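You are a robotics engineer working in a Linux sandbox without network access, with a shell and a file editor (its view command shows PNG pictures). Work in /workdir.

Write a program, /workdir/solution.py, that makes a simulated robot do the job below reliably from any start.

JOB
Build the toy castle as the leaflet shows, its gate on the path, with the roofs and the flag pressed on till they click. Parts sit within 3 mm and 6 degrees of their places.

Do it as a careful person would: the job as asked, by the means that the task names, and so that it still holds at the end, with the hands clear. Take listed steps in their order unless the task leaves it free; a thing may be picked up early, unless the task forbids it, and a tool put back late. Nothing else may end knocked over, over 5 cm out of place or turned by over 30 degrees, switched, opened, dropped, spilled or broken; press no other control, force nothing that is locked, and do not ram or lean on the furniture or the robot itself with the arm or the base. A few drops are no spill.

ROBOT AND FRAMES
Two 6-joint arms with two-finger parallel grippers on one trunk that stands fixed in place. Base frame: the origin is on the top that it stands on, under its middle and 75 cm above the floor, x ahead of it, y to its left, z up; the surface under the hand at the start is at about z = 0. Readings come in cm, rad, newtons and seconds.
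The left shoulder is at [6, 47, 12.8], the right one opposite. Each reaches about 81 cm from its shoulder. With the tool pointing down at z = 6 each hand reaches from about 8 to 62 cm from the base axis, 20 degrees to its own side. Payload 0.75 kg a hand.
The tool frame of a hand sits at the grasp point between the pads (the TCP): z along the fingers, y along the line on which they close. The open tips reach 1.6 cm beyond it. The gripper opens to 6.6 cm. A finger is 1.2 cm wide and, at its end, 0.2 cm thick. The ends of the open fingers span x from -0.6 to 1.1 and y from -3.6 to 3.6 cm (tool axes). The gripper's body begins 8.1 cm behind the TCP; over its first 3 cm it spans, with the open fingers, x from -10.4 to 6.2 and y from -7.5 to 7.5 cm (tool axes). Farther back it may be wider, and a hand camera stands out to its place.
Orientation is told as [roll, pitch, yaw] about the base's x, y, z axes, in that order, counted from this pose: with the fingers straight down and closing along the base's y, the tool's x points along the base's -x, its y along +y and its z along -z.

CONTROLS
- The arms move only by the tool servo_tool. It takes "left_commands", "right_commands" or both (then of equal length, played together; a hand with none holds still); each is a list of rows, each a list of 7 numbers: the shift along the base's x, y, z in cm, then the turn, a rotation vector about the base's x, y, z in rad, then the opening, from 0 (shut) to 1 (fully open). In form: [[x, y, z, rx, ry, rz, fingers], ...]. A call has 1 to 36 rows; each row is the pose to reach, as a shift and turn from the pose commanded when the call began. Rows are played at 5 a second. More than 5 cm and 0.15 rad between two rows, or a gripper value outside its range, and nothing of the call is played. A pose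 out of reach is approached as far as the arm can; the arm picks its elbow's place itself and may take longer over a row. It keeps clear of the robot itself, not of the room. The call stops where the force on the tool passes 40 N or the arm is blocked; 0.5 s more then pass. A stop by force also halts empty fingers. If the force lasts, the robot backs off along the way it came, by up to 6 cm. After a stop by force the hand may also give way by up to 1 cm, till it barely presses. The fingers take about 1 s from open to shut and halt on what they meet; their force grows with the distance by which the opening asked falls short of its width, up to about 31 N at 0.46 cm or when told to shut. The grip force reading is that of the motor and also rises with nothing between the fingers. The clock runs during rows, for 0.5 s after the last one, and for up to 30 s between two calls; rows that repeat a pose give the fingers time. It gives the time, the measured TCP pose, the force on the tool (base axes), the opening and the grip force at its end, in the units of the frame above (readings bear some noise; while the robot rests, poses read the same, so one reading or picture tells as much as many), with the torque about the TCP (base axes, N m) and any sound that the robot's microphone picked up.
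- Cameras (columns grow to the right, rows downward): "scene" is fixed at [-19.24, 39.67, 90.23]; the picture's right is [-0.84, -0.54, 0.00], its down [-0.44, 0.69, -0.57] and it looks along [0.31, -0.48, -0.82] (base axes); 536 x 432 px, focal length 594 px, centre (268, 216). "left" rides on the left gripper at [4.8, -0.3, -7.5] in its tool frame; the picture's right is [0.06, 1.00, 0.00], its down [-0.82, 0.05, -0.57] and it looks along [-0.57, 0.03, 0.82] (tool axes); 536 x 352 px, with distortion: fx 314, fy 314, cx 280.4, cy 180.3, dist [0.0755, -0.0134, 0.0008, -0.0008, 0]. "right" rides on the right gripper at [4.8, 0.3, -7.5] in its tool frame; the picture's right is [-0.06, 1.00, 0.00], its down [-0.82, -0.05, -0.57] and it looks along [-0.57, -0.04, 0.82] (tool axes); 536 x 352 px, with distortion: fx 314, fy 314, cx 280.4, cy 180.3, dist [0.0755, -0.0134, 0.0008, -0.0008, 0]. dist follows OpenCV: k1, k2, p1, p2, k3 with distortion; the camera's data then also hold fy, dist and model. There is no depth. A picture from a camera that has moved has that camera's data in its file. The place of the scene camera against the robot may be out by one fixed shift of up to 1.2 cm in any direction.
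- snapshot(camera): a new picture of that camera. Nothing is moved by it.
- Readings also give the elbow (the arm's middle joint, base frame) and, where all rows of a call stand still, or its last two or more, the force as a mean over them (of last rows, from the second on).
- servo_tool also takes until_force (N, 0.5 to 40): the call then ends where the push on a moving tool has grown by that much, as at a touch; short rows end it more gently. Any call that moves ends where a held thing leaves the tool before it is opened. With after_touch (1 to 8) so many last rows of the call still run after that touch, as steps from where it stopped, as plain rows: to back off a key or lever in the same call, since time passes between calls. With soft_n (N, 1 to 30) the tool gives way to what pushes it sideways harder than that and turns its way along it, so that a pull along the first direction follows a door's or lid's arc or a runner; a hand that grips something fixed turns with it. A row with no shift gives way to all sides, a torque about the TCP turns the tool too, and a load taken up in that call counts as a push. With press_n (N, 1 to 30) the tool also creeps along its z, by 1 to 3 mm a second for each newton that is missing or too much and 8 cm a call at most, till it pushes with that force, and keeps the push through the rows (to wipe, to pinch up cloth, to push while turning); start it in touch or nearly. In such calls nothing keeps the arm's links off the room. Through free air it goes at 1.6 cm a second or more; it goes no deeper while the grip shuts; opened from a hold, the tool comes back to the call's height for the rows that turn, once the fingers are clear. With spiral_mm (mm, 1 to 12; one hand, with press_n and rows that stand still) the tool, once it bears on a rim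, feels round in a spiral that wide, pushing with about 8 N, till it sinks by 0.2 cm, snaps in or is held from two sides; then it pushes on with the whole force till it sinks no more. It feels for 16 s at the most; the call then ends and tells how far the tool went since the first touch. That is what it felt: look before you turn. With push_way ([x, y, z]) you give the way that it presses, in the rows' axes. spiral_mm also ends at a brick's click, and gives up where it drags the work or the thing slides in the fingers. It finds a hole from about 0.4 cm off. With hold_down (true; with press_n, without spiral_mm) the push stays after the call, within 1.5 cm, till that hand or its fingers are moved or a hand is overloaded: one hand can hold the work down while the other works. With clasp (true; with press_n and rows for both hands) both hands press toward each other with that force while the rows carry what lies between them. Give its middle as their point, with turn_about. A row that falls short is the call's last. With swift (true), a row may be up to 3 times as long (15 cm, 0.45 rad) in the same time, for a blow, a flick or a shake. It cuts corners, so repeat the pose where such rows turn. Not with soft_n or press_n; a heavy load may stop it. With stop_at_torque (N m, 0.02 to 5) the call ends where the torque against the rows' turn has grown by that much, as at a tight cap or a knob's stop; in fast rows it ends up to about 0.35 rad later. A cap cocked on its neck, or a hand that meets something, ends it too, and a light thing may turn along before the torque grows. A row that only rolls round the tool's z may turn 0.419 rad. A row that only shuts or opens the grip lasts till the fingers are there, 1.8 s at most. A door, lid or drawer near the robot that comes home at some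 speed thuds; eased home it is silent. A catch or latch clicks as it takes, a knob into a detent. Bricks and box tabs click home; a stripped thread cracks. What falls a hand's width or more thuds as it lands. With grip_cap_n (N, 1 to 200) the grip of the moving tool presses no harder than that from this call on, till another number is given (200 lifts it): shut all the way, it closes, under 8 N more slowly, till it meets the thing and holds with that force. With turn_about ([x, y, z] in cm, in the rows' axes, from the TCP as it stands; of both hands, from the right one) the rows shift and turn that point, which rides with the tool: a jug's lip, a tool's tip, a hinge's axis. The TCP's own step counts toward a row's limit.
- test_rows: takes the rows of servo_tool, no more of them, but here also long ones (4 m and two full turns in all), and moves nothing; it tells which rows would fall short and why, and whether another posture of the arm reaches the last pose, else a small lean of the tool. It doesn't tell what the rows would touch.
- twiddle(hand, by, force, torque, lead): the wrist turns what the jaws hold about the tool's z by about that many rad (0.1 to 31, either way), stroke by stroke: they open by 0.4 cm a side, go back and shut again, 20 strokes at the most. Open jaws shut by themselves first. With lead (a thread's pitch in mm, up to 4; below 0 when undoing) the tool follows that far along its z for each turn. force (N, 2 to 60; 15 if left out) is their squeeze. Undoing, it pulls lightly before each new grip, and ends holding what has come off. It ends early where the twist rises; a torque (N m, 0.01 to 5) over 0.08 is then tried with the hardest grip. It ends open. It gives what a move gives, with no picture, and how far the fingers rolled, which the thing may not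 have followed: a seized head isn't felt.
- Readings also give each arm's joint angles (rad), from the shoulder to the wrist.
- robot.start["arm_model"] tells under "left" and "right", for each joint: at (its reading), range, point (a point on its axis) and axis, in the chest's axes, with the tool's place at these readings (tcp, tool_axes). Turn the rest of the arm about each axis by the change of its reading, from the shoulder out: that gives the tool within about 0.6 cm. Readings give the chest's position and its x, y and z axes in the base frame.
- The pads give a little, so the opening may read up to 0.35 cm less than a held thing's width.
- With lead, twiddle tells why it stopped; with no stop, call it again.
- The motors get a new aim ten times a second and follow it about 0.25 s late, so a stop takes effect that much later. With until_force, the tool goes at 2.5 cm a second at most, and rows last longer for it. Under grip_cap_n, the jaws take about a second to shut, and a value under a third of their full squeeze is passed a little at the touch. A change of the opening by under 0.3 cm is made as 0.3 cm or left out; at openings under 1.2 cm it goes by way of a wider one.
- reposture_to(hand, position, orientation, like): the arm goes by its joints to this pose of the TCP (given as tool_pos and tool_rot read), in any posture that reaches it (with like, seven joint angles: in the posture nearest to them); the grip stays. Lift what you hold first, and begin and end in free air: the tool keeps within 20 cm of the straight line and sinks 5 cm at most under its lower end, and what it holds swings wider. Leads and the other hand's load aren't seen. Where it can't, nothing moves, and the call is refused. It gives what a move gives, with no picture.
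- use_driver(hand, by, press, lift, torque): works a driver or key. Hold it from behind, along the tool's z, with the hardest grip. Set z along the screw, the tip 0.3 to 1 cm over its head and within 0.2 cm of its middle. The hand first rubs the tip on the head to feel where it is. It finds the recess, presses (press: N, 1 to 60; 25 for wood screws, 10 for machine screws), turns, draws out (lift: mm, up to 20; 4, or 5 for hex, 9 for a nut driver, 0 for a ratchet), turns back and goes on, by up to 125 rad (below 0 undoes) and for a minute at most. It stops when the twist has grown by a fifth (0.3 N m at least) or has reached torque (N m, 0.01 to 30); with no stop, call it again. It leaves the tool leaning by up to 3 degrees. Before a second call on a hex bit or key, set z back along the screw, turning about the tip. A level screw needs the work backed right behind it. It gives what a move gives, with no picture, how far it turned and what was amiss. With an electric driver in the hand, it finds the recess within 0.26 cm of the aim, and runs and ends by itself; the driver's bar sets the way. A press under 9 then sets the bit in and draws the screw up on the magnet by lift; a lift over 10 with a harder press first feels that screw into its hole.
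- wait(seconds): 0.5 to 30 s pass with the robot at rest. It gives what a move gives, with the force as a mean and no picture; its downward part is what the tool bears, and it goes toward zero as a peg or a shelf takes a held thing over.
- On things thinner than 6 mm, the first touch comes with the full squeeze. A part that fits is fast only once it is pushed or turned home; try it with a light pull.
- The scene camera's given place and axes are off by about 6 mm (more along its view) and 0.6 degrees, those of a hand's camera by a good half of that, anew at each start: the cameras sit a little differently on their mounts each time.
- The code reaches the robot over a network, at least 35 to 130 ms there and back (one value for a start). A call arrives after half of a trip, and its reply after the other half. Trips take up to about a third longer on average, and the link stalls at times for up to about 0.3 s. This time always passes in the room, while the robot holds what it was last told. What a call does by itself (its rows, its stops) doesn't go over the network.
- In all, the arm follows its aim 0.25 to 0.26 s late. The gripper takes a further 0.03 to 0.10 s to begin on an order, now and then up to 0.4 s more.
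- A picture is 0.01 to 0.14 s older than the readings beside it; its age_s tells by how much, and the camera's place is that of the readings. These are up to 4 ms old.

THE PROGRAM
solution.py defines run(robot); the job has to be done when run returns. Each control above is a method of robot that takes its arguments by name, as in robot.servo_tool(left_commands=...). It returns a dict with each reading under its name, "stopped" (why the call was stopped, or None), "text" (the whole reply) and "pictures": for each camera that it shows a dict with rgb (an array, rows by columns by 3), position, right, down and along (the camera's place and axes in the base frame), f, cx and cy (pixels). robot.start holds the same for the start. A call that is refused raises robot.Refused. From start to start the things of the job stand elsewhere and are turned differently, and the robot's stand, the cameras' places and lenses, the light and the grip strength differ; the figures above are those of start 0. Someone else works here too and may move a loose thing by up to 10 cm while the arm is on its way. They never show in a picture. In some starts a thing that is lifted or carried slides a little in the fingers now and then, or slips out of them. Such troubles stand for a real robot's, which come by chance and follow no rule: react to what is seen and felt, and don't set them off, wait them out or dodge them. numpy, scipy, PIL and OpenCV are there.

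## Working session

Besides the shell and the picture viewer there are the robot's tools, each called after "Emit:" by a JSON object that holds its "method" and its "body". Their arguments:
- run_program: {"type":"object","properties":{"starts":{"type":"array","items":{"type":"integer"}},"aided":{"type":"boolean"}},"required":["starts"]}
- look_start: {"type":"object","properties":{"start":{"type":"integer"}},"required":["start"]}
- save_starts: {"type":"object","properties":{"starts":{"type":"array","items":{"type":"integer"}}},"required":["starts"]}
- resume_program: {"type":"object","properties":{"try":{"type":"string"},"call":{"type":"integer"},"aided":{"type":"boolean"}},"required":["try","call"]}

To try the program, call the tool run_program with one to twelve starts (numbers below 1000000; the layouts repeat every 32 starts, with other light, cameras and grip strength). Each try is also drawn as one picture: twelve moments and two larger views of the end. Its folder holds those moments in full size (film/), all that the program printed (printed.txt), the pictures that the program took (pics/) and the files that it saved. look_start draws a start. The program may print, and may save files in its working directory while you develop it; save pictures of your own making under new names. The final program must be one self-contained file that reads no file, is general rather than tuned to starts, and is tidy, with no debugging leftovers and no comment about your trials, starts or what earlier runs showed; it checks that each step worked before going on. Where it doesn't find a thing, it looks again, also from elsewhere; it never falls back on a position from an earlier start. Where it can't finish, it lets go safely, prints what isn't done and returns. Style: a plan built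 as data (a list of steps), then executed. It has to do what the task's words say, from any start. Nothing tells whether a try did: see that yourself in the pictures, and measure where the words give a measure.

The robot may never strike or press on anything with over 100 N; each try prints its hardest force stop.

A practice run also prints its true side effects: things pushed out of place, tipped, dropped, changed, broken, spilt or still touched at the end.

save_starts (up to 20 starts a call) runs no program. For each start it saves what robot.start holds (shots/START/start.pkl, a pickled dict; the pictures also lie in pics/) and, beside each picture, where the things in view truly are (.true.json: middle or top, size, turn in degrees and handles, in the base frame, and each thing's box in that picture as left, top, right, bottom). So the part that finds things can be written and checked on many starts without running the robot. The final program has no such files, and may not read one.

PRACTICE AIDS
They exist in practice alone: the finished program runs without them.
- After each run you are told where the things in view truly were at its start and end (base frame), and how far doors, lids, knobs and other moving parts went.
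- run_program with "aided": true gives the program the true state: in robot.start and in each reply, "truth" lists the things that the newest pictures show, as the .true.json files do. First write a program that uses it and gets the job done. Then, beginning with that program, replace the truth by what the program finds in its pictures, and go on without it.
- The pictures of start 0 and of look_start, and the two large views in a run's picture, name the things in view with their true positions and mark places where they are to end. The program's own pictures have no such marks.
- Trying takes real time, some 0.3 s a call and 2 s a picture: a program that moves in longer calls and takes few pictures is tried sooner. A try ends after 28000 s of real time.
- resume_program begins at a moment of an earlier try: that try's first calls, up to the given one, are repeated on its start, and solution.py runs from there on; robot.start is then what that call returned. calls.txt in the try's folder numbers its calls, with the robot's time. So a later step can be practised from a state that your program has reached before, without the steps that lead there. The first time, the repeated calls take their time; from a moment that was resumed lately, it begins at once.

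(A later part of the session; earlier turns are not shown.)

```bash
cd /workdir && cat src/78_finder.py dev/util.py dev/exbase.py dev/lg.sh
```

```text
# ---------------------------------------------------------------- recognising things

WIDE_FIT = (6, 4, 3, 2, 1.4, 1, 0.7)
SURE, FAIR = 0.78, 0.55


def resting(thing, shift=0.5, lift=0.15, tilt=0.02):
    """How well the pose of a thing is known that rests on something level."""
    middle = apply(thing.pose, thing.shape.solid.middle)
    return trust((shift, shift, lift), (tilt, tilt, 0.15), shifted(thing.pose, -middle))


def merit(views, thing, things):
    """How well a thing's edges and colour agree with the views, from 0 to 1."""
    (cover, _), = seek(views, thing.shape, [thing.pose], np.zeros((1, 3)), [t for t in things if t is not thing], 0.1)
    hits, count = sum(view.agreement(thing, things) for view in views)
    return np.sqrt(cover * hits / (count + 10))


def turn_right(views, thing, things):
    """Of the turns in which the thing looks alike, gives it the one that agrees best; tells by what lead."""
    local, scores = thing.local, []
    for alike in thing.kind.alike:
        thing.local = local @ alike
        scores.append(sum(view.agreement(thing, things) for view in views) @ (1.0, -0.7))
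    thing.local = local @ thing.kind.alike[np.argmax(scores)]
    return np.diff(sorted([-np.inf] + scores))[-1]


@dataclass(order=True)
class Find:
    """A thing as it was recognised, with its merit and its lead over the turns that look alike."""
    merit: float = 0.0
    lead: float = np.inf
    thing: Thing = field(default=None, compare=False)


def settle(views, thing, things, spreads, blurs=WIDE_FIT, turning=True):
    """Lays a resting thing on the edges of the views."""
    pairs, hands = [(view, thing) for view in views], {view.hand: view.hand.local for view in views}
    loose, lead = {hand: trust(0.1, 0.003) for hand in hands}, np.inf
    fit(pairs, {thing: resting(thing, *spreads), **loose}, things, blurs)
    if turning and len(thing.kind.alike) > 1:
        lead = turn_right(views, thing, things)
        fit(pairs, {thing: resting(thing, *spreads), **loose}, things, (2, 1))
    found = Find(merit(views, thing, things), lead, thing)
    for hand, local in hands.items():
        hand.local = local
    return found


def recognise(views, kind, poses, step, things, free=(0.15, 0.02), turning=True):
    """The thing of this kind that suits the views best, sought up to ten steps away from these poses."""
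    best = Find()
    for cover, T in seek(views, kind.shape, poses, lattice(10 * step, step), things, step / 2)[:3] if views else ():
        if cover > 0.3 and best.merit < 0.82:
            blurs = (10, 8) * (step > 0.5) + WIDE_FIT
            best = max(best, settle(views, Thing(kind, T), things, (step + 0.3, *free), blurs, turning))
    return best


# ---------------------------------------------------------------- looking over the table

FLOORS = ("table", "brown", "green")
LOOSE_PARTS = [[BOARD], [TALL_TOWER, SHORT_TOWER, SHORT_TOWER], [RED_ROOF], [DARK_ROOF, DARK_ROOF],
               [WALL, WALL, GATE], [PORTCULLIS], [FLAG]]


def slab(height):
    return [(Solid([box(-80, 120, -120, 120, -5, height)]), np.eye(4))]


class Finder:
    """Looks over the table and finds the things on it."""

    def __init__(self, room):
        self.room, self.views = room, []

    # -- looking

    def look(self, arm, q):
        """Takes a picture at these joint angles, or from as near to them as the arm gets."""
        try:
            if not self.room.other(arm).held:
                self.room.park(self.room.other(arm))
            self.room.travel(arm, q)
        except Trouble as trouble:
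            print("Looking from elsewhere:", trouble)
        self.views.append(self.room.look(arm))
        return self.views[-1]

    def screens(self):
        return [(thing.shape.bulk, thing.pose) for thing in self.room.things if thing.shape.hides]

    def best_views(self, point, count=4):
        """The views that show this point of the table best."""
        scores = [view.coverage(point[None] * (1, 1, 0), self.screens(), 28)[0] for view in self.views]
        return [self.views[k] for k in np.argsort(scores)[::-1][:count] if scores[k] > max(0.004, 0.03 * max(scores))]

    def sweep(self, enough=0.4):
        """Looks where the table has been seen least; tells whether there was such a place."""
        points = self.room.floor(4.0)
        points, screens = points[self.room.usable_floor(points)], self.screens()
        points = points[np.all([solid.distance(apply(inv(T), points)) > 2 for solid, T in screens], axis=0)] if screens else points
        wishes = np.prod([np.ones(len(points))] + [1 - 0.8 * view.coverage(points, screens, 55) for view in self.views], axis=0)
        gaze = self.room.widest_gaze(points, wishes ** 2, 36, 50) if (wishes > enough).sum() > 8 else None
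        if gaze:
            self.look(*gaze)
        return bool(gaze)

    def look_closer(self, point):
        gaze = self.room.widest_gaze(point[None], np.ones(1), 20, 30) or self.room.widest_gaze(point[None], np.ones(1), 30, 45)
        if gaze:
            self.look(*gaze)

    def look_round(self, points):
        """Pictures of these points of the castle from three sides."""
        room, views = self.room, []
        middle = points.mean(axis=0)
        for bearing in yaw_of(room.base.pose) + np.array([-90, 30, 150]) * DEG:
            eyes = []
            for arm in room.arms:
                poses = room.gazes(arm, middle, 22, 34, 1.1, 400)
                q, good = room.usable(arm, poses, room.obstacles(arm, alone=True), MARGIN + 0.5)
                sides = unit((poses @ arm.eye)[:, :3, 3] - middle) @ (np.cos(bearing), np.sin(bearing), 0.6)
                eyes += [(sides[k] - np.abs(q[k] - arm.q).max() / 20, arm, q[k]) for k in np.flatnonzero(good & (np.abs(q[:, 3]) < 1.3))]
            if eyes:
                views.append(self.look(*max(eyes, key=lambda entry: entry[0])[1:]))
        return views

    # -- finding

    def lead(self, shape, duds=()):
        """The spot of the table at which the views agree best on a patch of a shape's colour that is not explained."""
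        points = self.room.floor(0.5) + Z
        known = [(t.shape.solid, t.pose) for t in self.room.things if t.shape.colour == shape.colour]
        known += [(t.shape.bulk, t.pose) for t in self.room.things if t.kind is LEAFLET]
        known += [(PATH, t.pose) for t in self.room.things if t.kind is BASE and shape.colour == "tan"]
        votes, voters = np.zeros((2, *points.shape[:2]))
        for view in self.views:
            unknown = view.valid & ~cv2.dilate(view.covered(known + view.screens), np.ones((11, 11), np.uint8))
            patches = cv2.medianBlur(view.tinted(shape.colour), 5) & unknown
            away = cv2.distanceTransform(1 - patches, cv2.DIST_L2, 3)
            seen = apply(inv(view.camera.pose), points)
            at = view.lens.indices(view.lens.project(seen))[::-1]
            weight = unknown[at] * (seen[..., 2] > 5) / (1 + (seen ** 2).sum(-1) / 1000)
            yes = away[at] * seen[..., 2] < 0.6 * view.lens.f
            no = ~yes & (view.tinted(*FLOORS)[at] > 0)
            votes, voters = votes + weight * (yes - 1.5 * no), voters + weight * (yes | no)
        votes = np.maximum(votes, 0) / (voters + 0.5) * self.room.usable_floor(points)
        votes = cv2.GaussianBlur(votes, (0, 0), shape.solid.radius * 0.7)
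        for dud in duds:
            votes[np.linalg.norm(points - dud, axis=-1) < shape.solid.radius + 1] = 0
        return points.reshape(-1, 3)[votes.argmax()] * (1, 1, 0) if votes.max() > 0.04 else None

    def identify(self, kinds, point):
        """The thing of one of these kinds that lies about this point of the table."""
        views, things, best = self.best_views(point), self.room.things, Find()
        step = 0.3 if kinds[0].shape.solid.radius < 8 else 0.6
        floors = [0.0] + [height for t in things for kind, height in ((BOARD, 0.9), (BASE, 1.33))
                          if t.kind is kind and step < 0.5 and t.shape.bulk.distance(apply(inv(t.pose), [point]))[0] < 3]
        for way, kind, height in itertools.product(range(3), dict.fromkeys(kinds), floors):
            if way < len(kind.rests) and best.merit < (0.82 if way else 1):
                poses = [shifted(T, point + height * Z) for T in kind.rests[way]]
                free = (0.6, 0.2) if len(floors) > 1 or kind is FLAG else (0.15, 0.02)
                best = max(best, recognise(views, kind, poses, step, things, free))
        return best

    def examine(self, point, guess):
        """Makes a guess about this point of the table, and again after closer looks while it is not sure."""
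        found = guess()
        for looks in range(3):
            if found.merit > SURE - 0.07 * looks and found.lead > 20 and len(self.best_views(point)) > 1:
                break
            self.look_closer(point)
            found = guess()
            if found.merit < 0.35:
                break
        NOTE(self, point, found)  #DEV
        if found.merit > FAIR:
            self.room.things.append(found.thing)
            return found.thing
        return None

    def find_in_slots(self, kinds):
        """Finds the parts that stand in the board, and strikes them off the list."""
        for board, kind in itertools.product(self.room.all_of(BOARD), SLOTS):
            for T in board.pose @ np.array(SLOTS[kind]):
                taken = any(gap(thing.pose, T)[0] < 2 for thing in self.room.all_of(kind))
                if kind in kinds and not taken:
                    point = T[:3, 3] * (1, 1, 0)
                    if self.examine(point, lambda: recognise(self.best_views(point), kind, [T], 0.12, self.room.things,
                                                             (0.1, 0.03), False)):
                        kinds.remove(kind)
                        self.room.things[-1].put(self.room.things[-1].pose, board)

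    def find(self, kinds):
        """Finds a thing for each of these kinds, which have one colour."""
        kinds, duds = list(kinds), []
        self.find_in_slots(kinds)
        for _ in range(14):
            point = self.lead(kinds[0].shape, duds) if kinds else None
            if point is not None:
                def guess():
                    anew = self.lead(kinds[0].shape, duds)
                    near = anew is not None and np.linalg.norm(anew - point) < 7
                    return self.identify(kinds, anew if near else point)
                thing = self.examine(point, guess)
                if thing:
                    kinds.remove(thing.kind)
                else:
                    duds.append(point)
            elif not (kinds and self.sweep(0.1)):
                break

    def find_missing(self):
        for kinds in LOOSE_PARTS:
            missing = list(kinds)
            for thing in self.room.things:
                if thing.kind in missing:
                    missing.remove(thing.kind)
            if missing:
                self.find(missing)

    def review(self, point):
        """Looks anew about this point, where something has changed, and finds again whatever has moved."""
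        room, self.views = self.room, []
        room.unseen = slab(11)
        try:
            for spread, near, far in ((12, 36, 48), (8, 28, 40)):
                points = point * (1, 1, 0) + lattice(spread, spread / 3)
                gaze = room.widest_gaze(points, np.ones(len(points)), near, far)
                if gaze:
                    self.look(*gaze)
            for thing in sorted(room.things, key=lambda thing: len(thing.lineage())):
                if thing.parent in [None] + room.all_of(BOARD) and thing in room.things and thing.kind is not LEAFLET:
                    self.confirm(thing)
            self.find_missing()
        finally:
            room.unseen = []

    def confirm(self, thing):
        """Forgets a part that is not where it was, and follows the base or the board if it has moved."""
        room = self.room
        views = [view for view in self.views if view.agreement(thing, room.things)[1] > 40]
        if views and thing.kind in (BASE, BOARD):
            self.follow_stand(thing, views)
        elif views and seek(views, thing.shape, [thing.pose], lattice(1.2, 0.3), room.but(thing), 0.2)[0][0] < 0.45:
            print("  forget", thing.kind.name, seek(views, thing.shape, [thing.pose], lattice(1.2, 0.3), room.but(thing), 0.2)[0][0])  #DEV
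            room.forget(thing)

    def follow_stand(self, stand, views):
        """Finds the base or the board again, with what stands on it."""
        room, before, things = self.room, stand.pose, self.room.things
        group = [thing for thing in things if stand in thing.lineage()]

        def refit(found):
            starts = [{stand: placed(*T[:2, 3], 0, yaw_of(before) + wrap(yaw_of(T) - yaw_of(before), 2 * PI / len(stand.kind.alike)))}
                      for T in (one.thing.pose for one in found if one.thing)]
            fit_from(starts, views, group, lambda: {stand: resting(stand, 0.6, 0.05, 0.002)}, things, WIDE_FIT)
            print("  stand", stand.kind.name, round(edge_share(views, group, things), 2), six(inv(before) @ stand.pose))  #DEV
            return edge_share(views, group, things) > 0.5

        if not refit([recognise(views, stand.kind, [before], 0.2, room.but(stand), turning=False)]):
            self.look_closer(before[:3, 3] * (1, 1, 0))
            room.forget(stand)
            spot, views = self.lead(stand.shape), self.views
            found = [] if spot is None else [self.identify([stand.kind], spot)]
            if refit(found) or stand.kind is BASE:
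                room.things = things

    # -- the first survey

    def glance(self, arm):
        """A look over the middle of the table, which also tells the table's colour."""
        points = self.room.floor(2.0)
        points = points[self.room.usable_floor(points) & (points[..., 0] < 38)]
        wishes = 1 / (1 + (np.linalg.norm(points - (25, 0, 0), axis=1) / 12) ** 4)
        gaze = self.room.widest_gaze(points, wishes, 42, 55, [arm])
        if gaze is None:
            raise Trouble("no place to look over the table from")
        view = self.look(*gaze)
        arm.white = np.median(view.lens.pick(view.smooth, view.pixels(points[view.unhidden(points, [])])), axis=0) + 1
        return view

    def find_base(self):
        room = self.room
        for arm in room.arms * 3:
            view = self.glance(arm)
            self.views = [view]
            point = self.lead(BASE.shape)
            if point is not None and not room.things:
                poses = [shifted(T, point) for T in BASE.rests[0]]
                found = recognise([view], BASE, poses, 0.6, [], (2.0, 0.1))
                NOTE(self, point, found)  #DEV
                room.things = [found.thing] if found.merit > FAIR + 0.1 else []
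            if room.things and all(one.white is not None for one in room.arms):
                room.base, self.views = room.things[0], []
                return
        raise Trouble("the base is nowhere to be seen")

    def calibrate_on_base(self, sightings, near, far, count):
        """Takes each arm through postures in which it sees the base, and calibrates it by them."""
        room, base = self.room, self.room.base
        for arm in room.arms:
            wanted = count + sum(s.arm is arm for s in sightings)
            for q in itertools.chain(*(room.telling_postures(arm, base.pose[:3, 3], near, far, count) for _ in range(2))):
                if sum(s.arm is arm for s in sightings) < wanted:
                    view = self.look(arm, q)
                    poses = [base.pose @ placed(yaw=yaw) for yaw in np.arange(-2, 3) * 0.07]
                    seen = Thing(BASE, seek([view], BASE.shape, poses, lattice(10, 0.6), [], 0.3)[0][1])
                    weight = fit([(view, seen)], {seen: trust(2, 0.1)}, (), (10, 8) + WIDE_FIT)
                    print("   sighting", arm.side, round(merit([view], seen, ()), 2), six(inv(base.pose) @ seen.pose))  #DEV
                    if merit([view], seen, ()) > FAIR + 0.1:
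                        sightings.append(Sighting(arm, view.q, inv(view.camera.pose) @ seen.pose, weight))
                        misfits = calibrate(room.arms, base, sightings)
            if sum(s.arm is arm for s in sightings) < wanted - 1:
                raise Trouble(f"the {arm.side} camera does not find the base")
        print("   misfits", misfits.round(1))  #DEV
        for view in self.views:
            view.renew()

    def find_leaflet(self):
        for _ in range(5):
            poses = [[placed(55, y, 0, yaw - PI / 2) for yaw in np.arange(-5, 6) * 0.08] for y in (-24, -8, 8, 24)]
            found = max(recognise(self.views, LEAFLET, some, 1.3, []) for some in poses)
            if found.merit > FAIR:
                found = recognise(self.views, LEAFLET, [found.thing.pose], 0.6, [])
                NOTE(self, found.thing.pose[:3, 3], found)  #DEV
                self.room.things.append(found.thing)
                return True
            self.sweep(0.0)
        return False

    def find_edges(self):
        """Finds how far the table has been seen to reach."""
        xs, ys = np.arange(20.0, 85), np.arange(-85.0, 85)
        points = np.stack(np.broadcast_arrays(xs[:, None], ys, 0.0), axis=-1).reshape(-1, 3)
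        votes = sum(view.unhidden(points, self.screens()) * (
            view.lens.pick(view.tinted("table") & ~view.tinted("grey", "black"), view.pixels(points)) - 0.5)
            for view in self.views).reshape(len(xs), len(ys))
        rows, columns = np.sign(votes[:, np.abs(ys) < 54]).sum(1) > 8, np.sign(votes[xs < 58]).sum(0) > 4
        self.room.bound(xs[(xs > 59) & ~rows].min(initial=80) - 1.5, ys[(ys < -57) & ~columns].max(initial=-80) + 1.5,
                        ys[(ys > 54) & ~columns].min(initial=80) - 1)

    def survey(self):
        """Calibrates the arms and finds all things, keeping the hands above whatever has not been seen yet."""
        room, sightings = self.room, []
        for arm in room.arms:
            arm.jaws(WIDEST)
            if arm.hand.pose[2, 3] < 27:
                arm.follow([arm.q - (0, 0.3, 0, 0, 0, 0)])
        room.things, room.unseen = [], slab(27)
        self.find_base()
        self.calibrate_on_base(sightings, 40, 50, 3)
        if not self.find_leaflet():
            raise Trouble("the leaflet is nowhere to be seen")
        room.unseen = slab(11)
        self.calibrate_on_base(sightings, 24, 32, 5)
        turn_right(self.views, room.base, room.things)
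        for _ in range(6):
            self.find_edges()
            if not self.sweep():
                break
        self.find_missing()
        room.unseen = []
        return True
import pickle,time,sys,os,copy
np.set_printoptions(precision=3,suppress=True,linewidth=200)
def draw(view,things,S=3,crop=None,size=400,allthings=None,pad=8,gamma=1):
    im=cv2.resize(view.rgb,None,fx=S,fy=S,interpolation=cv2.INTER_CUBIC)[:,:,::-1].copy(); U=[]
    if gamma!=1: im=((im/255.)**gamma*255).astype(np.uint8)
    for th in things:
        w=view.visible(th.shape,th.pose,solids_of(allthings or things,th))
        if len(w)<1: continue
        p,uv,n,ol=view.edges(th.shape,th.pose,w); d,st=view.nearest_edge(uv,n,ol,th.shape.colour,.7)
        if crop is not None and th in crop: U.append(uv)
        for u,dd,o in zip(uv,d,st):
            cv2.circle(im,tuple(np.round(((u+.5)*S-.5)*8).astype(int)),9,(255,255,0) if o>.08 and abs(dd)<1 else (255,0,255),-1,cv2.LINE_AA,3)
    if U:
        U=np.vstack(U); c=(U.min(0)+U.max(0))/2*S; r=(np.ptp(U,axis=0).max()/2+pad)*S
        im=cv2.warpAffine(im,np.array([[size/2/r,0,size/2-c[0]*size/2/r],[0,size/2/r,size/2-c[1]*size/2/r]]),(size,size),flags=cv2.INTER_AREA)
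    elif crop is not None: im=np.zeros((size,size,3),np.uint8)
    else: im=cv2.resize(im,None,fx=size/im.shape[1],fy=size/im.shape[1],interpolation=cv2.INTER_AREA)
    return im[::-1,::-1].copy()
def montage(ims,nc,out='/workdir/view/a.png'):
    ims=list(ims)
    while len(ims)%nc: ims.append(ims[0]*0)
    cv2.imwrite(out,np.vstack([np.hstack(ims[i:i+nc]) for i in range(0,len(ims),nc)]))
def truth_pose(t):
    c=t['centre']; T=placed(c[0],c[1],t['foot_top_z'][0],t['yaw']*DEG)
    if t['name']=='castle base': T=T@placed(0,-1.85)
    return T
def six(T): return np.r_[T[:3,3],rotvec(T)/DEG].round(2)

if 'run_path' in __name__:
    _log=open('log.txt','w',buffering=1); _print=print
    def print(*a,**k): _print(*a,**k,file=_log)
NM={'castle base':BASE,'short tower':SHORT_TOWER,'tall tower':TALL_TOWER,'castle wall':WALL,'gate wall':GATE,'portcullis':PORTCULLIS,'tower roof':DARK_ROOF,'slotted board':BOARD,'toy flag':FLAG,'leaflet':LEAFLET}
def from_truth(room,truth):
    for t in truth:
        if t['name'] not in NM: continue
        T=truth_pose(t); k=NM[t['name']]
        if k in(FLAG,GATE) and t['tilt']>60:
            T=placed(*t['centre'],t['yaw']*DEG)@pose(turn=(PI/2,0,0))@pose(-k.shape.solid.middle); T[2,3]=.64 if k is FLAG else .8
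        room.things.append(Thing(k,T))
    room.base=[t for t in room.things if t.kind is BASE][0]
def truth_of(st):
    import glob,json; out=[]
    for f in glob.glob(f'/workdir/shots/{st}/pics/*.true.json'):
        for t in json.load(open(f))['things']:
            if not any(t['name']==u['name'] and t['centre']==u['centre'] for u in out): out.append(t)
    return out
def _mod():
    import types; m=types.ModuleType('<run_path>'); m.__dict__.update(globals()); sys.modules['<run_path>']=m
KEYS={'arm_model','head pan, tilt','stopped','text','time','chest position','chest axes','pictures','truth','stops so far'}|{s+k for s in('left','right') for k in('_tool_pos','_tool_rot','_wrist_force','_moment','_width','_grasp_force','_joint angles','_elbow')}
def extra(r): return {k:v for k,v in r.items() if k not in KEYS and k!='stops so far' and 'mean force' not in k and 'allow' not in k and v is not None} or ''
def TRACE(a,T,point,behind):
    off=apply(a.hand.pose,point)-apply(T,point); print(f'      {off[0]*10:5.1f} {off[1]*10:5.1f} z{off[2]*10:6.1f} b{behind*10:4.1f} P{a.push():5.1f}/{a.free_push or 0:4.1f}',(rotvec(a.hand.pose[:3,:3]@T[:3,:3].T)*1000).round(0))
IMS=[]
def SHOW(tag,views,things,room,*more):
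    print(f'   [{len(IMS)}] t{max(a.reply["time"] for a in room.arms):.0f}',tag,*more)
    for v in views:
        im=draw(v,things,3,things[:1],400,room.things,40 if tag=='watch' else 15); cv2.putText(im,f'{len(IMS)} {tag} {v.arm.side}',(3,14),0,.5,(0,255,255),1)
        cv2.imwrite(f'im{len(IMS):03d}.jpg',im); IMS.append(0)
def NOTE(F,point,f):
    t=f.thing; print(f'  note {point[:2].round(0)} {f.merit:.2f} lead {f.lead:.0f}',t and t.kind.name,t and six(t.pose),'views',len(F.views))
KN={k.name:k for k in list(NM.values())+[RED_ROOF]}
class P(pickle.Pickler):
    def persistent_id(self,o):
        if isinstance(o,Kind): return ('k',o.name)
        if isinstance(o,Shape): return ('s',[k.name for k in KN.values() if k.shape is o][0])
        if o is self.robot: return ('r',0)
class U(pickle.Unpickler):
    def persistent_load(self,p): return KN[p[1]] if p[0]=='k' else KN[p[1]].shape if p[0]=='s' else self.robot
    def find_class(self,m,n): return globals()[n] if m in('<run_path>','__main__') else super().find_class(m,n)
def save(b,name,robot=None):
    _mod(); p=P(open(name,'wb')); p.robot=robot or b.room.robot; p.dump(b)
View.__getstate__=lambda s:{k:v for k,v in s.__dict__.items() if k in('arm','hand','valid','screens','lens','camera','q','rgb','truth','tag','time')}
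View.__setstate__=lambda s,d:s.__dict__.update(d,tints={})
def load(robot,name):
    u=U(open(name,'rb')); u.robot=robot; return u.load()

NKEEP=[0]
def KEEP(b):
    room=b.room; print('SAVED',NKEEP[0],'t',max(a.reply['time'] for a in room.arms),'cpu',round(time.process_time()),'things',len(room.things))
    keep=b.finder.views; b.finder.views=[]; save(b,f's{NKEEP[0]}.pkl'); b.finder.views=keep; NKEEP[0]+=1
def PRESS(a,T,point):
    off=apply(a.hand.pose,point)-apply(T,point); R=a.chain.tool(a.q)[:3,:3]
    w=np.r_[R.T@a.reply[a.side+'_wrist_force'],100*R.T@np.array(a.reply[a.side+'_moment'])]
    print(f'    p {off[0]*10:5.1f} {off[1]*10:5.1f} z{off[2]*10:5.1f} P{a.push():5.1f} w{a.width}',np.round(a.reply[a.side+'_wrist_force']),(rotvec(a.hand.pose[:3,:3]@T[:3,:3].T)*1000).round(0))
#!/bin/bash
# lg.sh RUN START FROM_REGEX [N]
grep -v "^      \|sighting\|reply.*{'stops so far': '[^']*'}" runs/$1_start$2/log.txt | awk "/$3/{p=1} p" | sed 's/  */ /g; s/np.float64//g; s/the commanded pose is now the measured one//' | cut -c1-${5:-170} | head -${4:-80}
```

Emit:
{"method": "run_program", "body": {"starts": [65,67,70,73,75,84]}}

```text
start 65: the program ran to its end; ended at 941 s after 740 calls; force stops 0; side effects: none; picture: runs/024_start65/film.png
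truly, at the start (base frame, cm): castle base middle [26.4, -2.9, 0.7], turned -87.0 degrees; short tower middle [42.5, 12.3, 3.9], turned 165.0 degrees; short tower middle [31.9, 29.5, 3.9], turned -112.0 degrees; tall tower middle [29.1, 21.7, 5.2], turned -69.0 degrees; castle wall middle [25.3, -29.5, 3.6], turned -90.0 degrees; castle wall middle [30.3, -29.5, 3.6], turned -90.0 degrees; gate wall middle [8.2, -30.6, 2.9], turned -39.0 degrees; portcullis middle [34.2, -39.9, 4.6], turned -90.0 degrees; tower roof middle [11.2, 7.5, 2.5], turned -91.0 degrees; tower roof middle [23.5, 30.4, 2.5], turned -102.0 degrees; tower roof middle [46.6, 37.5, 2.5], turned -72.0 degrees; toy flag middle [42.3, -41.2, 0.4], turned -99.0 degrees; leaflet middle [59.6, -12.3, 13.3], turned -89.0 degrees; slotted board middle [30.3, -33.4, 1.2], turned -90.0 degrees
truly, at the end (base frame, cm): castle base middle [26.5, -3.1, 0.7], turned -86.0 degrees; short tower middle [20.4, 3.0, 4.4], turned -57.0 degrees; short tower middle [21.4, -10.0, 4.4], turned 64.0 degrees; tall tower middle [32.1, -2.6, 5.7], turned -174.0 degrees; castle wall middle [26.3, 0.1, 4.0], turned 155.0 degrees; castle wall middle [26.8, -6.3, 4.0], turned 34.0 degrees; gate wall middle [20.9, -3.5, 4.2], turned -86.0 degrees; portcullis middle [20.9, -3.5, 5.0], turned 94.0 degrees; tower roof middle [20.4, 3.0, 10.2], turned -119.0 degrees; tower roof middle [21.4, -10.0, 10.2], turned 65.0 degrees; tower roof middle [32.1, -2.6, 12.8], turned -114.0 degrees; toy flag middle [42.3, -41.2, 0.4], turned -99.0 degrees; slotted board middle [29.9, -33.5, 1.2], turned -90.0 degrees

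start 67: the program ran to its end; ended at 1058 s after 836 calls; force stops 0; side effects: none; picture: runs/024_start67/film.png
truly, at the start (base frame, cm): castle base middle [27.7, -4.8, 0.7], turned -91.0 degrees; short tower middle [28.7, 44.0, 3.9], turned 149.0 degrees; short tower middle [33.6, 26.0, 3.9], turned -109.0 degrees; tall tower middle [24.3, 21.4, 5.2], turned -10.0 degrees; castle wall middle [21.0, -35.8, 3.6], turned -75.0 degrees; castle wall middle [25.9, -34.5, 3.6], turned -75.0 degrees; gate wall middle [17.9, -17.7, 2.9], turned 178.0 degrees; portcullis middle [32.3, -43.5, 4.6], turned -75.0 degrees; tower roof middle [11.1, 3.5, 2.5], turned -171.0 degrees; tower roof middle [16.5, 28.4, 2.5], turned -94.0 degrees; tower roof middle [28.3, 12.9, 2.5], turned -129.0 degrees; toy flag middle [45.5, -48.2, 0.4], turned -146.0 degrees; leaflet middle [58.5, 4.0, 13.3], turned -81.0 degrees; slotted board middle [26.9, -38.2, 1.2], turned -75.0 degrees
truly, at the end (base frame, cm): castle base middle [27.7, -5.0, 0.7], turned -90.0 degrees; short tower middle [22.1, -11.5, 4.4], turned 60.0 degrees; short tower middle [22.1, 1.5, 4.4], turned -60.0 degrees; tall tower middle [33.3, -4.9, 5.7], turned 180.0 degrees; castle wall middle [27.7, -1.7, 4.0], turned -30.0 degrees; castle wall middle [27.7, -8.2, 4.0], turned 30.0 degrees; gate wall middle [22.1, -4.9, 4.2], turned 90.0 degrees; portcullis middle [22.1, -4.9, 5.0], turned 90.0 degrees; tower roof middle [22.1, -11.5, 10.2], turned 180.0 degrees; tower roof middle [22.1, 1.5, 10.2], turned -60.0 degrees; tower roof middle [33.3, -4.9, 12.8], turned -120.0 degrees; toy flag middle [32.2, -5.0, 17.2], turned -175.0 degrees; slotted board middle [26.7, -38.3, 1.2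], turned -75.0 degrees

start 70: the program ran to its end; ended at 1141 s after 889 calls; force stops 0; side effects: none; picture: runs/024_start70/film.png
truly, at the start (base frame, cm): castle base middle [27.3, -10.2, 0.7], turned -4.0 degrees; short tower middle [26.5, 6.0, 3.9], turned -135.0 degrees; short tower middle [48.5, 25.4, 3.9], turned 106.0 degrees; tall tower middle [33.5, 23.4, 5.2], turned 32.0 degrees; castle wall middle [26.8, -29.1, 3.6], turned -91.0 degrees; castle wall middle [31.8, -29.2, 3.6], turned -91.0 degrees; gate wall middle [11.9, -28.4, 2.9], turned 31.0 degrees; portcullis middle [35.5, -39.7, 4.6], turned -91.0 degrees; tower roof middle [39.1, 33.7, 2.5], turned -18.0 degrees; tower roof middle [21.8, 16.9, 2.5], turned -168.0 degrees; tower roof middle [10.1, 19.3, 2.5], turned -14.0 degrees; leaflet middle [54.0, -12.3, 13.3], turned -93.0 degrees; slotted board middle [31.8, -33.1, 1.2], turned -91.0 degrees
truly, at the end (base frame, cm): castle base middle [27.3, -10.5, 0.7], turned -3.0 degrees; short tower middle [20.5, -15.8, 4.4], turned 27.0 degrees; short tower middle [33.5, -16.5, 4.4], turned 148.0 degrees; tall tower middle [27.7, -4.9, 5.7], turned -93.0 degrees; castle wall middle [24.0, -10.4, 4.0], turned -124.0 degrees; castle wall middle [30.6, -10.7, 4.0], turned 116.0 degrees; gate wall middle [27.0, -16.2, 4.2], turned -4.0 degrees; portcullis middle [26.9, -16.2, 5.0], turned 177.0 degrees; tower roof middle [33.5, -16.5, 10.2], turned -31.0 degrees; tower roof middle [20.5, -15.8, 10.2], turned -94.0 degrees; tower roof middle [27.7, -4.9, 12.8], turned 26.0 degrees; toy flag middle [27.6, -6.1, 17.2], turned -94.0 degrees; slotted board middle [31.5, -33.2, 1.2], turned -91.0 degrees

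start 73: the program ran to its end; ended at 1329 s after 1031 calls; force stops 0; side effects: none; picture: runs/024_start73/film.png
truly, at the start (base frame, cm): castle base middle [29.9, -3.0, 0.7], turned -116.0 degrees; short tower middle [19.4, 43.9, 3.9], turned -80.0 degrees; short tower middle [11.8, 30.6, 3.9], turned 41.0 degrees; tall tower middle [56.1, 21.3, 5.2], turned -23.0 degrees; castle wall middle [21.9, -28.2, 3.6], turned -85.0 degrees; castle wall middle [26.9, -27.8, 3.6], turned -85.0 degrees; gate wall middle [22.3, -47.2, 0.9], turned -112.0 degrees; portcullis middle [31.6, -37.8, 4.6], turned -85.0 degrees; tower roof middle [28.4, 26.7, 2.5], turned 102.0 degrees; tower roof middle [8.1, 13.1, 2.5], turned -98.0 degrees; tower roof middle [37.9, 25.6, 2.5], turned 37.0 degrees; toy flag middle [46.3, -36.1, 0.4], turned -79.0 degrees; slotted board middle [27.2, -31.6, 1.2], turned -85.0 degrees; leaflet middle [58.9, -8.5, 13.3], turned -86.0 degrees
truly, at the end (base frame, cm): castle base middle [29.6, -2.9, 0.7], turned -115.0 degrees; short tower middle [21.8, -6.5, 4.4], turned 36.0 degrees; short tower middle [27.2, 5.4, 4.4], turned -85.0 degrees; tall tower middle [34.7, -5.2, 5.7], turned 156.0 degrees; castle wall middle [31.0, 0.1, 4.0], turned 126.0 degrees; castle wall middle [28.2, -5.8, 4.0], turned 6.0 degrees; gate wall middle [24.5, -0.5, 4.2], turned 66.0 degrees; portcullis middle [24.6, -0.6, 5.0], turned -114.0 degrees; tower roof middle [27.2, 5.4, 10.2], turned -24.0 degrees; tower roof middle [21.8, -6.5, 10.2], turned -83.0 degrees; tower roof middle [34.7, -5.2, 12.8], turned 157.0 degrees; toy flag middle [33.6, -4.9, 17.2], turned 165.0 degrees; slotted board middle [26.8, -31.8, 1.2], turned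 -85.0 degrees

start 75: the program ran to its end; ended at 1023 s after 803 calls; force stops 0; side effects: none; picture: runs/024_start75/film.png
truly, at the start (base frame, cm): castle base middle [22.4, 6.1, 0.7], turned 175.0 degrees; short tower middle [38.5, 24.7, 3.9], turned -173.0 degrees; short tower middle [6.4, 15.5, 3.9], turned 107.0 degrees; tall tower middle [29.8, 26.4, 5.2], turned -73.0 degrees; castle wall middle [19.6, -25.5, 3.6], turned -69.0 degrees; castle wall middle [24.3, -23.7, 3.6], turned -69.0 degrees; gate wall middle [48.2, -26.8, 2.9], turned 169.0 degrees; portcullis middle [31.6, -32.1, 4.6], turned -69.0 degrees; tower roof middle [36.8, 36.5, 2.5], turned -148.0 degrees; tower roof middle [24.8, 47.5, 2.5], turned 67.0 degrees; tower roof middle [15.3, 36.1, 2.5], turned 78.0 degrees; toy flag middle [21.0, -16.8, 0.8], turned -132.0 degrees; slotted board middle [25.7, -27.4, 1.2], turned -69.0 degrees; leaflet middle [55.2, 3.2, 13.3], turned -90.0 degrees
truly, at the end (base frame, cm): castle base middle [22.6, 5.8, 0.7], turned 175.0 degrees; short tower middle [16.6, 12.0, 4.4], turned -36.0 degrees; short tower middle [29.6, 10.7, 4.4], turned -155.0 degrees; tall tower middle [22.0, 0.1, 5.7], turned 85.0 degrees; castle wall middle [19.3, 6.1, 4.0], turned -65.0 degrees; castle wall middle [25.8, 5.5, 4.0], turned 55.0 degrees; gate wall middle [23.1, 11.3, 4.2], turned 175.0 degrees; portcullis middle [23.0, 11.3, 5.0], turned -5.0 degrees; tower roof middle [29.6, 10.7, 10.2], turned 26.0 degrees; tower roof middle [16.6, 12.0, 10.2], turned 24.0 degrees; tower roof middle [22.0, 0.1, 12.8], turned 145.0 degrees; toy flag middle [22.2, 1.3, 17.2], turned 83.0 degrees; slotted board middle [25.4, -27.4,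 1.2], turned -69.0 degrees

start 84: the program ran to its end; ended at 1072 s after 813 calls; force stops 0; side effects: none; picture: runs/024_start84/film.png
truly, at the start (base frame, cm): castle base middle [25.4, 8.1, 0.7], turned -73.0 degrees; short tower middle [43.0, 43.7, 3.9], turned 147.0 degrees; short tower middle [27.2, 40.6, 3.9], turned -130.0 degrees; tall tower middle [19.4, 42.5, 5.2], turned -100.0 degrees; castle wall middle [26.7, -25.9, 3.6], turned -72.0 degrees; castle wall middle [31.5, -24.3, 3.6], turned -72.0 degrees; gate wall middle [14.6, -14.7, 2.9], turned -94.0 degrees; portcullis middle [38.4, -33.1, 4.6], turned -72.0 degrees; tower roof middle [28.4, 30.0, 2.5], turned -66.0 degrees; tower roof middle [42.7, 28.9, 2.5], turned 29.0 degrees; tower roof middle [4.3, 14.7, 2.5], turned -31.0 degrees; toy flag middle [32.9, -10.1, 0.4], turned -75.0 degrees; slotted board middle [32.7, -28.1, 1.2], turned -72.0 degrees
truly, at the end (base frame, cm): castle base middle [25.6, 7.9, 0.7], turned -73.0 degrees; short tower middle [22.1, 0.0, 4.4], turned 78.0 degrees; short tower middle [18.3, 12.5, 4.4], turned -43.0 degrees; tall tower middle [31.0, 9.6, 5.7], turned -163.0 degrees; castle wall middle [26.5, 4.9, 4.0], turned 47.0 degrees; castle wall middle [24.7, 11.0, 4.0], turned -13.0 degrees; gate wall middle [20.2, 6.3, 4.2], turned -73.0 degrees; portcullis middle [20.2, 6.4, 5.0], turned -73.0 degrees; tower roof middle [22.1, 0.0, 10.2], turned 78.0 degrees; tower roof middle [18.3, 12.5, 10.2], turned -42.0 degrees; tower roof middle [31.0, 9.6, 12.8], turned 137.0 degrees; toy flag middle [30.0, 8.9, 17.2], turned -148.0 degrees; slotted board middle [32.5, -28.1, 1.2], turned -72.0 degrees
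```

```bash
cd /workdir && for s in 65 67 70 73 75 84; do echo "== $s"; grep -n "Setback\|blocked\|Looking\|CRASH\|Not done\|castle is\|clearing\|put down" runs/024_start$s/log.txt | cut -c1-150 | head -24; done
```

```text
== 65
237:   blocked at 9.1
364:   blocked at 6.3
526:Setback: there is no part for the flag, or no grip leads to its place
530:Setback: there is no part for the flag, or no grip leads to its place
534:Setback: there is no part for the flag, or no grip leads to its place
538:Setback: there is no part for the flag, or no grip leads to its place
542:Setback: there is no part for the flag, or no grip leads to its place
545:Setback: there is no part for the flag, or no grip leads to its place
549:Setback: there is no part for the flag, or no grip leads to its place
553:Setback: there is no part for the flag, or no grip leads to its place
557:Setback: there is no part for the flag, or no grip leads to its place
560:Not done: flag
== 67
396:   blocked at 2.03
666:The castle is built.
== 70
155:   blocked at 0.73
159:Setback: the short tower is not where it was
192:Setback: the right tower does not sit right
413:Setback: the portcullis is not where it was
684:The castle is built.
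== 73
74:Setback: the short tower is not where it was
86:Setback: the left arm was stopped: left hand out of reach, approached as far as the arm can
96:Setback: the left arm was stopped: left hand out of reach, approached as far as the arm can
151:Setback: the grip on the tall tower failed
164:Setback: the grip on the tall tower failed
571:Setback: the grip on the dark roof failed
654:Setback: the flag and its place are not seen as expected
660:Setback: the flag and its place are not seen as expected
666:Setback: the flag and its place are not seen as expected
672:Setback: the flag and its place are not seen as expected
673:  put down [38.89  2.53  0.    0.    0.   57.52]
686:Setback: the flag is not where it was
749:The castle is built.
== 75
629:The castle is built.
== 84
34:===== clearing red roof left 3.3150527692237572 5.796882831626736
49:  put down [ 41.5    6.5    0.     0.    -0.   102.48]
279:  put down [ 37.5   -1.5    0.     0.    -0.   -17.03]
289:Setback: the left wall has to be gripped anew
457:Setback: the dark roof is not where it was
637:The castle is built.
```

```bash
cd /workdir && for s in 73 84; do echo "== $s"; dev/lg.sh 024 $s "===== flag" 40 150; done
```

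```text
== 73
===== flag pick right 7.1 [ 0. 1.19 0.02 58.11 -58.11 75.73]
 [76] t1054 spot 0.75 0.8 [ 0.12 0.03 0.16 0.38 -0.4 0.15]
 [77] t1057 spot 0.84 0.84 [-0.02 -0.09 0.02 -1.38 0.06 1.4 ]
 gripped 1.22 1.3 [ 0.06 -0.02 -0.04 -0.39 -0.17 0.01] 32.7
 handover 5.9 [ 0.77 0. 3.03 0. -150. 0. ] [ 38.31 0.15 21.19 -20.02 -73.47 -146.97]
 [78] t1077 spot 0.61 0.62 [ 0.09 0.16 -0.01 0.32 0.17 0.58]
 [79] t1080 spot 0.62 0.67 [-0.02 -0.04 0.01 2.36 0.27 1.43]
 gripped 0.34 0.48 [-0.04 -0.08 0.01 -0.11 0.1 0.06] 33.1
 put 2.0 0.0
 [80] t1111 watch [0.36 0.81 0.8 ] [ 0.02 -0.07 0.13 1.3 -0.38 -0.21]
Setback: the flag and its place are not seen as expected
 stand base 0.87 [ 0.07 0.09 0.02 -0.01 -0.05 0.01]
 stand board 0.85 [-0.05 -0.01 -0.02 0.03 0.01 0.57]
SAVED 17 t 1122.5 cpu 103 things 14
 put 2.3 0.0
 [82] t1131 watch [0.33 0.82 0.77] [ 0.46 0.04 -0.11 0.66 -5.22 0.22]
Setback: the flag and its place are not seen as expected
 stand base 0.84 [ 0.03 -0.07 -0.04 -0.05 -0.06 0.2 ]
 stand board 0.91 [0.03 0.02 0.01 0. 0.01 0.25]
SAVED 18 t 1144.9 cpu 106 things 14
 put 2.1 0.0
 [84] t1152 watch [0.3 0.83 0.8 ] [-0.23 -0.3 -0.31 -2.62 5.04 -0.12]
Setback: the flag and its place are not seen as expected
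 stand base 0.86 [ 0.09 0.05 0.03 0. -0.16 0.02]
 stand board 0.9 [-0.04 -0.03 -0.01 -0.01 -0. 0.03]
SAVED 19 t 1161.2 cpu 110 things 14
 put 2.1 0.0
 [86] t1167 watch [0.32 0.8 0.77] [ 0.09 -0.05 0.28 -0.3 -1.77 0.24]
Setback: the flag and its place are not seen as expected
 put down [38.89 2.53 0. 0. 0. 57.52]
 stand base 0.77 [ 0.11 0.08 -0.06 -0.02 -0.14 0.08]
SAVED 20 t 1205.9 cpu 116 things 14
===== flag pick left 2.5 [ 0.77 0. 3.03 0. -150. 0. ]
 [88] t1217 spot 0.43 0.51 [ 1.49 1.17 -0.03 0.3 -0.96 -3.32]
Setback: the flag is not where it was
 stand base 0.82 [-0.01 0.04 0.03 0.07 -0.03 0.52]
 stand board 0.66 [ 0.26 0.18 0. 0. 0.01 -0.28]
 note [40. 8.] 0.86 lead inf flag [ 38.61 3.64 0.61 -92.92 15.25 -5.22] views 2
SAVED 21 t 1226.0 cpu 119 things 14
===== flag pick left 8.0 [ -0.18 -1.29 0.85 -63.09 73.29 63.78]
== 84
===== flag pick right 4.5 [ 0. 1.1 1.34 100.84 -100.84 41.77]
 [66] t983 spot 0.77 0.8 [ 0.08 -0.04 0.77 -1.49 0.11 -0.63]
 [67] t986 spot 0.78 0.81 [-0.04 0.04 -0.03 -0.09 0.04 0.01]
 gripped 1.19 1.3 [ 0.04 0.06 -0.05 -0.42 -0.35 0.47] 33.3
 put 1.6 0.0
 [68] t1016 watch [0.45 0.77 0.77] [ 0.06 -0.26 0.1 -1.19 -0.21 1.26]
 reply right 1039.9 {'heard': 'snap'}
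 sunk 0.08 True
 [70] t1044 seated flag 0.67 0.26 [-0.1 0.04 -0.02 -2.26 -0.06 4.22]
SAVED 13 t 1043.8 cpu 89 things 14
 [72] t1068 seated tall tower 0.82 0.12 [-0.05 -0.03 0.1 -0.32 -0.14 -0.04]
 [72] t1068 seated left tower 0.67 0.17 [-0.01 -0.04 0.16 -0.2 0.23 0.51]
 [72] t1068 seated right tower 0.75 0.15 [ 0.01 -0.08 0.14 -0.72 -0.55 0.27]
 [72] t1068 seated left wall 0.84 0.05 [-0.04 0.04 0.03 0.81 -0.07 0.29]
 [72] t1068 seated right wall 0.83 0.08 [ 0.06 -0.01 0.04 -0.46 0.26 -0.28]
 [72] t1068 seated gate 0.88 0.06 [-0.04 0.01 0.05 -0.02 0.12 -0.11]
 [72] t1068 seated portcullis 0.58 0.11 [-0.13 0.05 0.04 0.07 0.48 -0.76]
 [72] t1068 seated left roof 0.71 0.11 [-0.01 -0.01 0.1 0.2 0.03 0.62]
 [72] t1068 seated right roof 0.71 0.13 [-0.03 -0.02 0.12 0.13 -0.29 1.2 ]
 [72] t1068 seated red roof 0.84 0.11 [-0.08 -0.01 0.08 -0.25 -0.05 0.27]
 [72] t1068 seated flag 0.84 0.27 [-0.09 -0.02 0.1 -2.1 0.47 7.97]
The castle is built.
```

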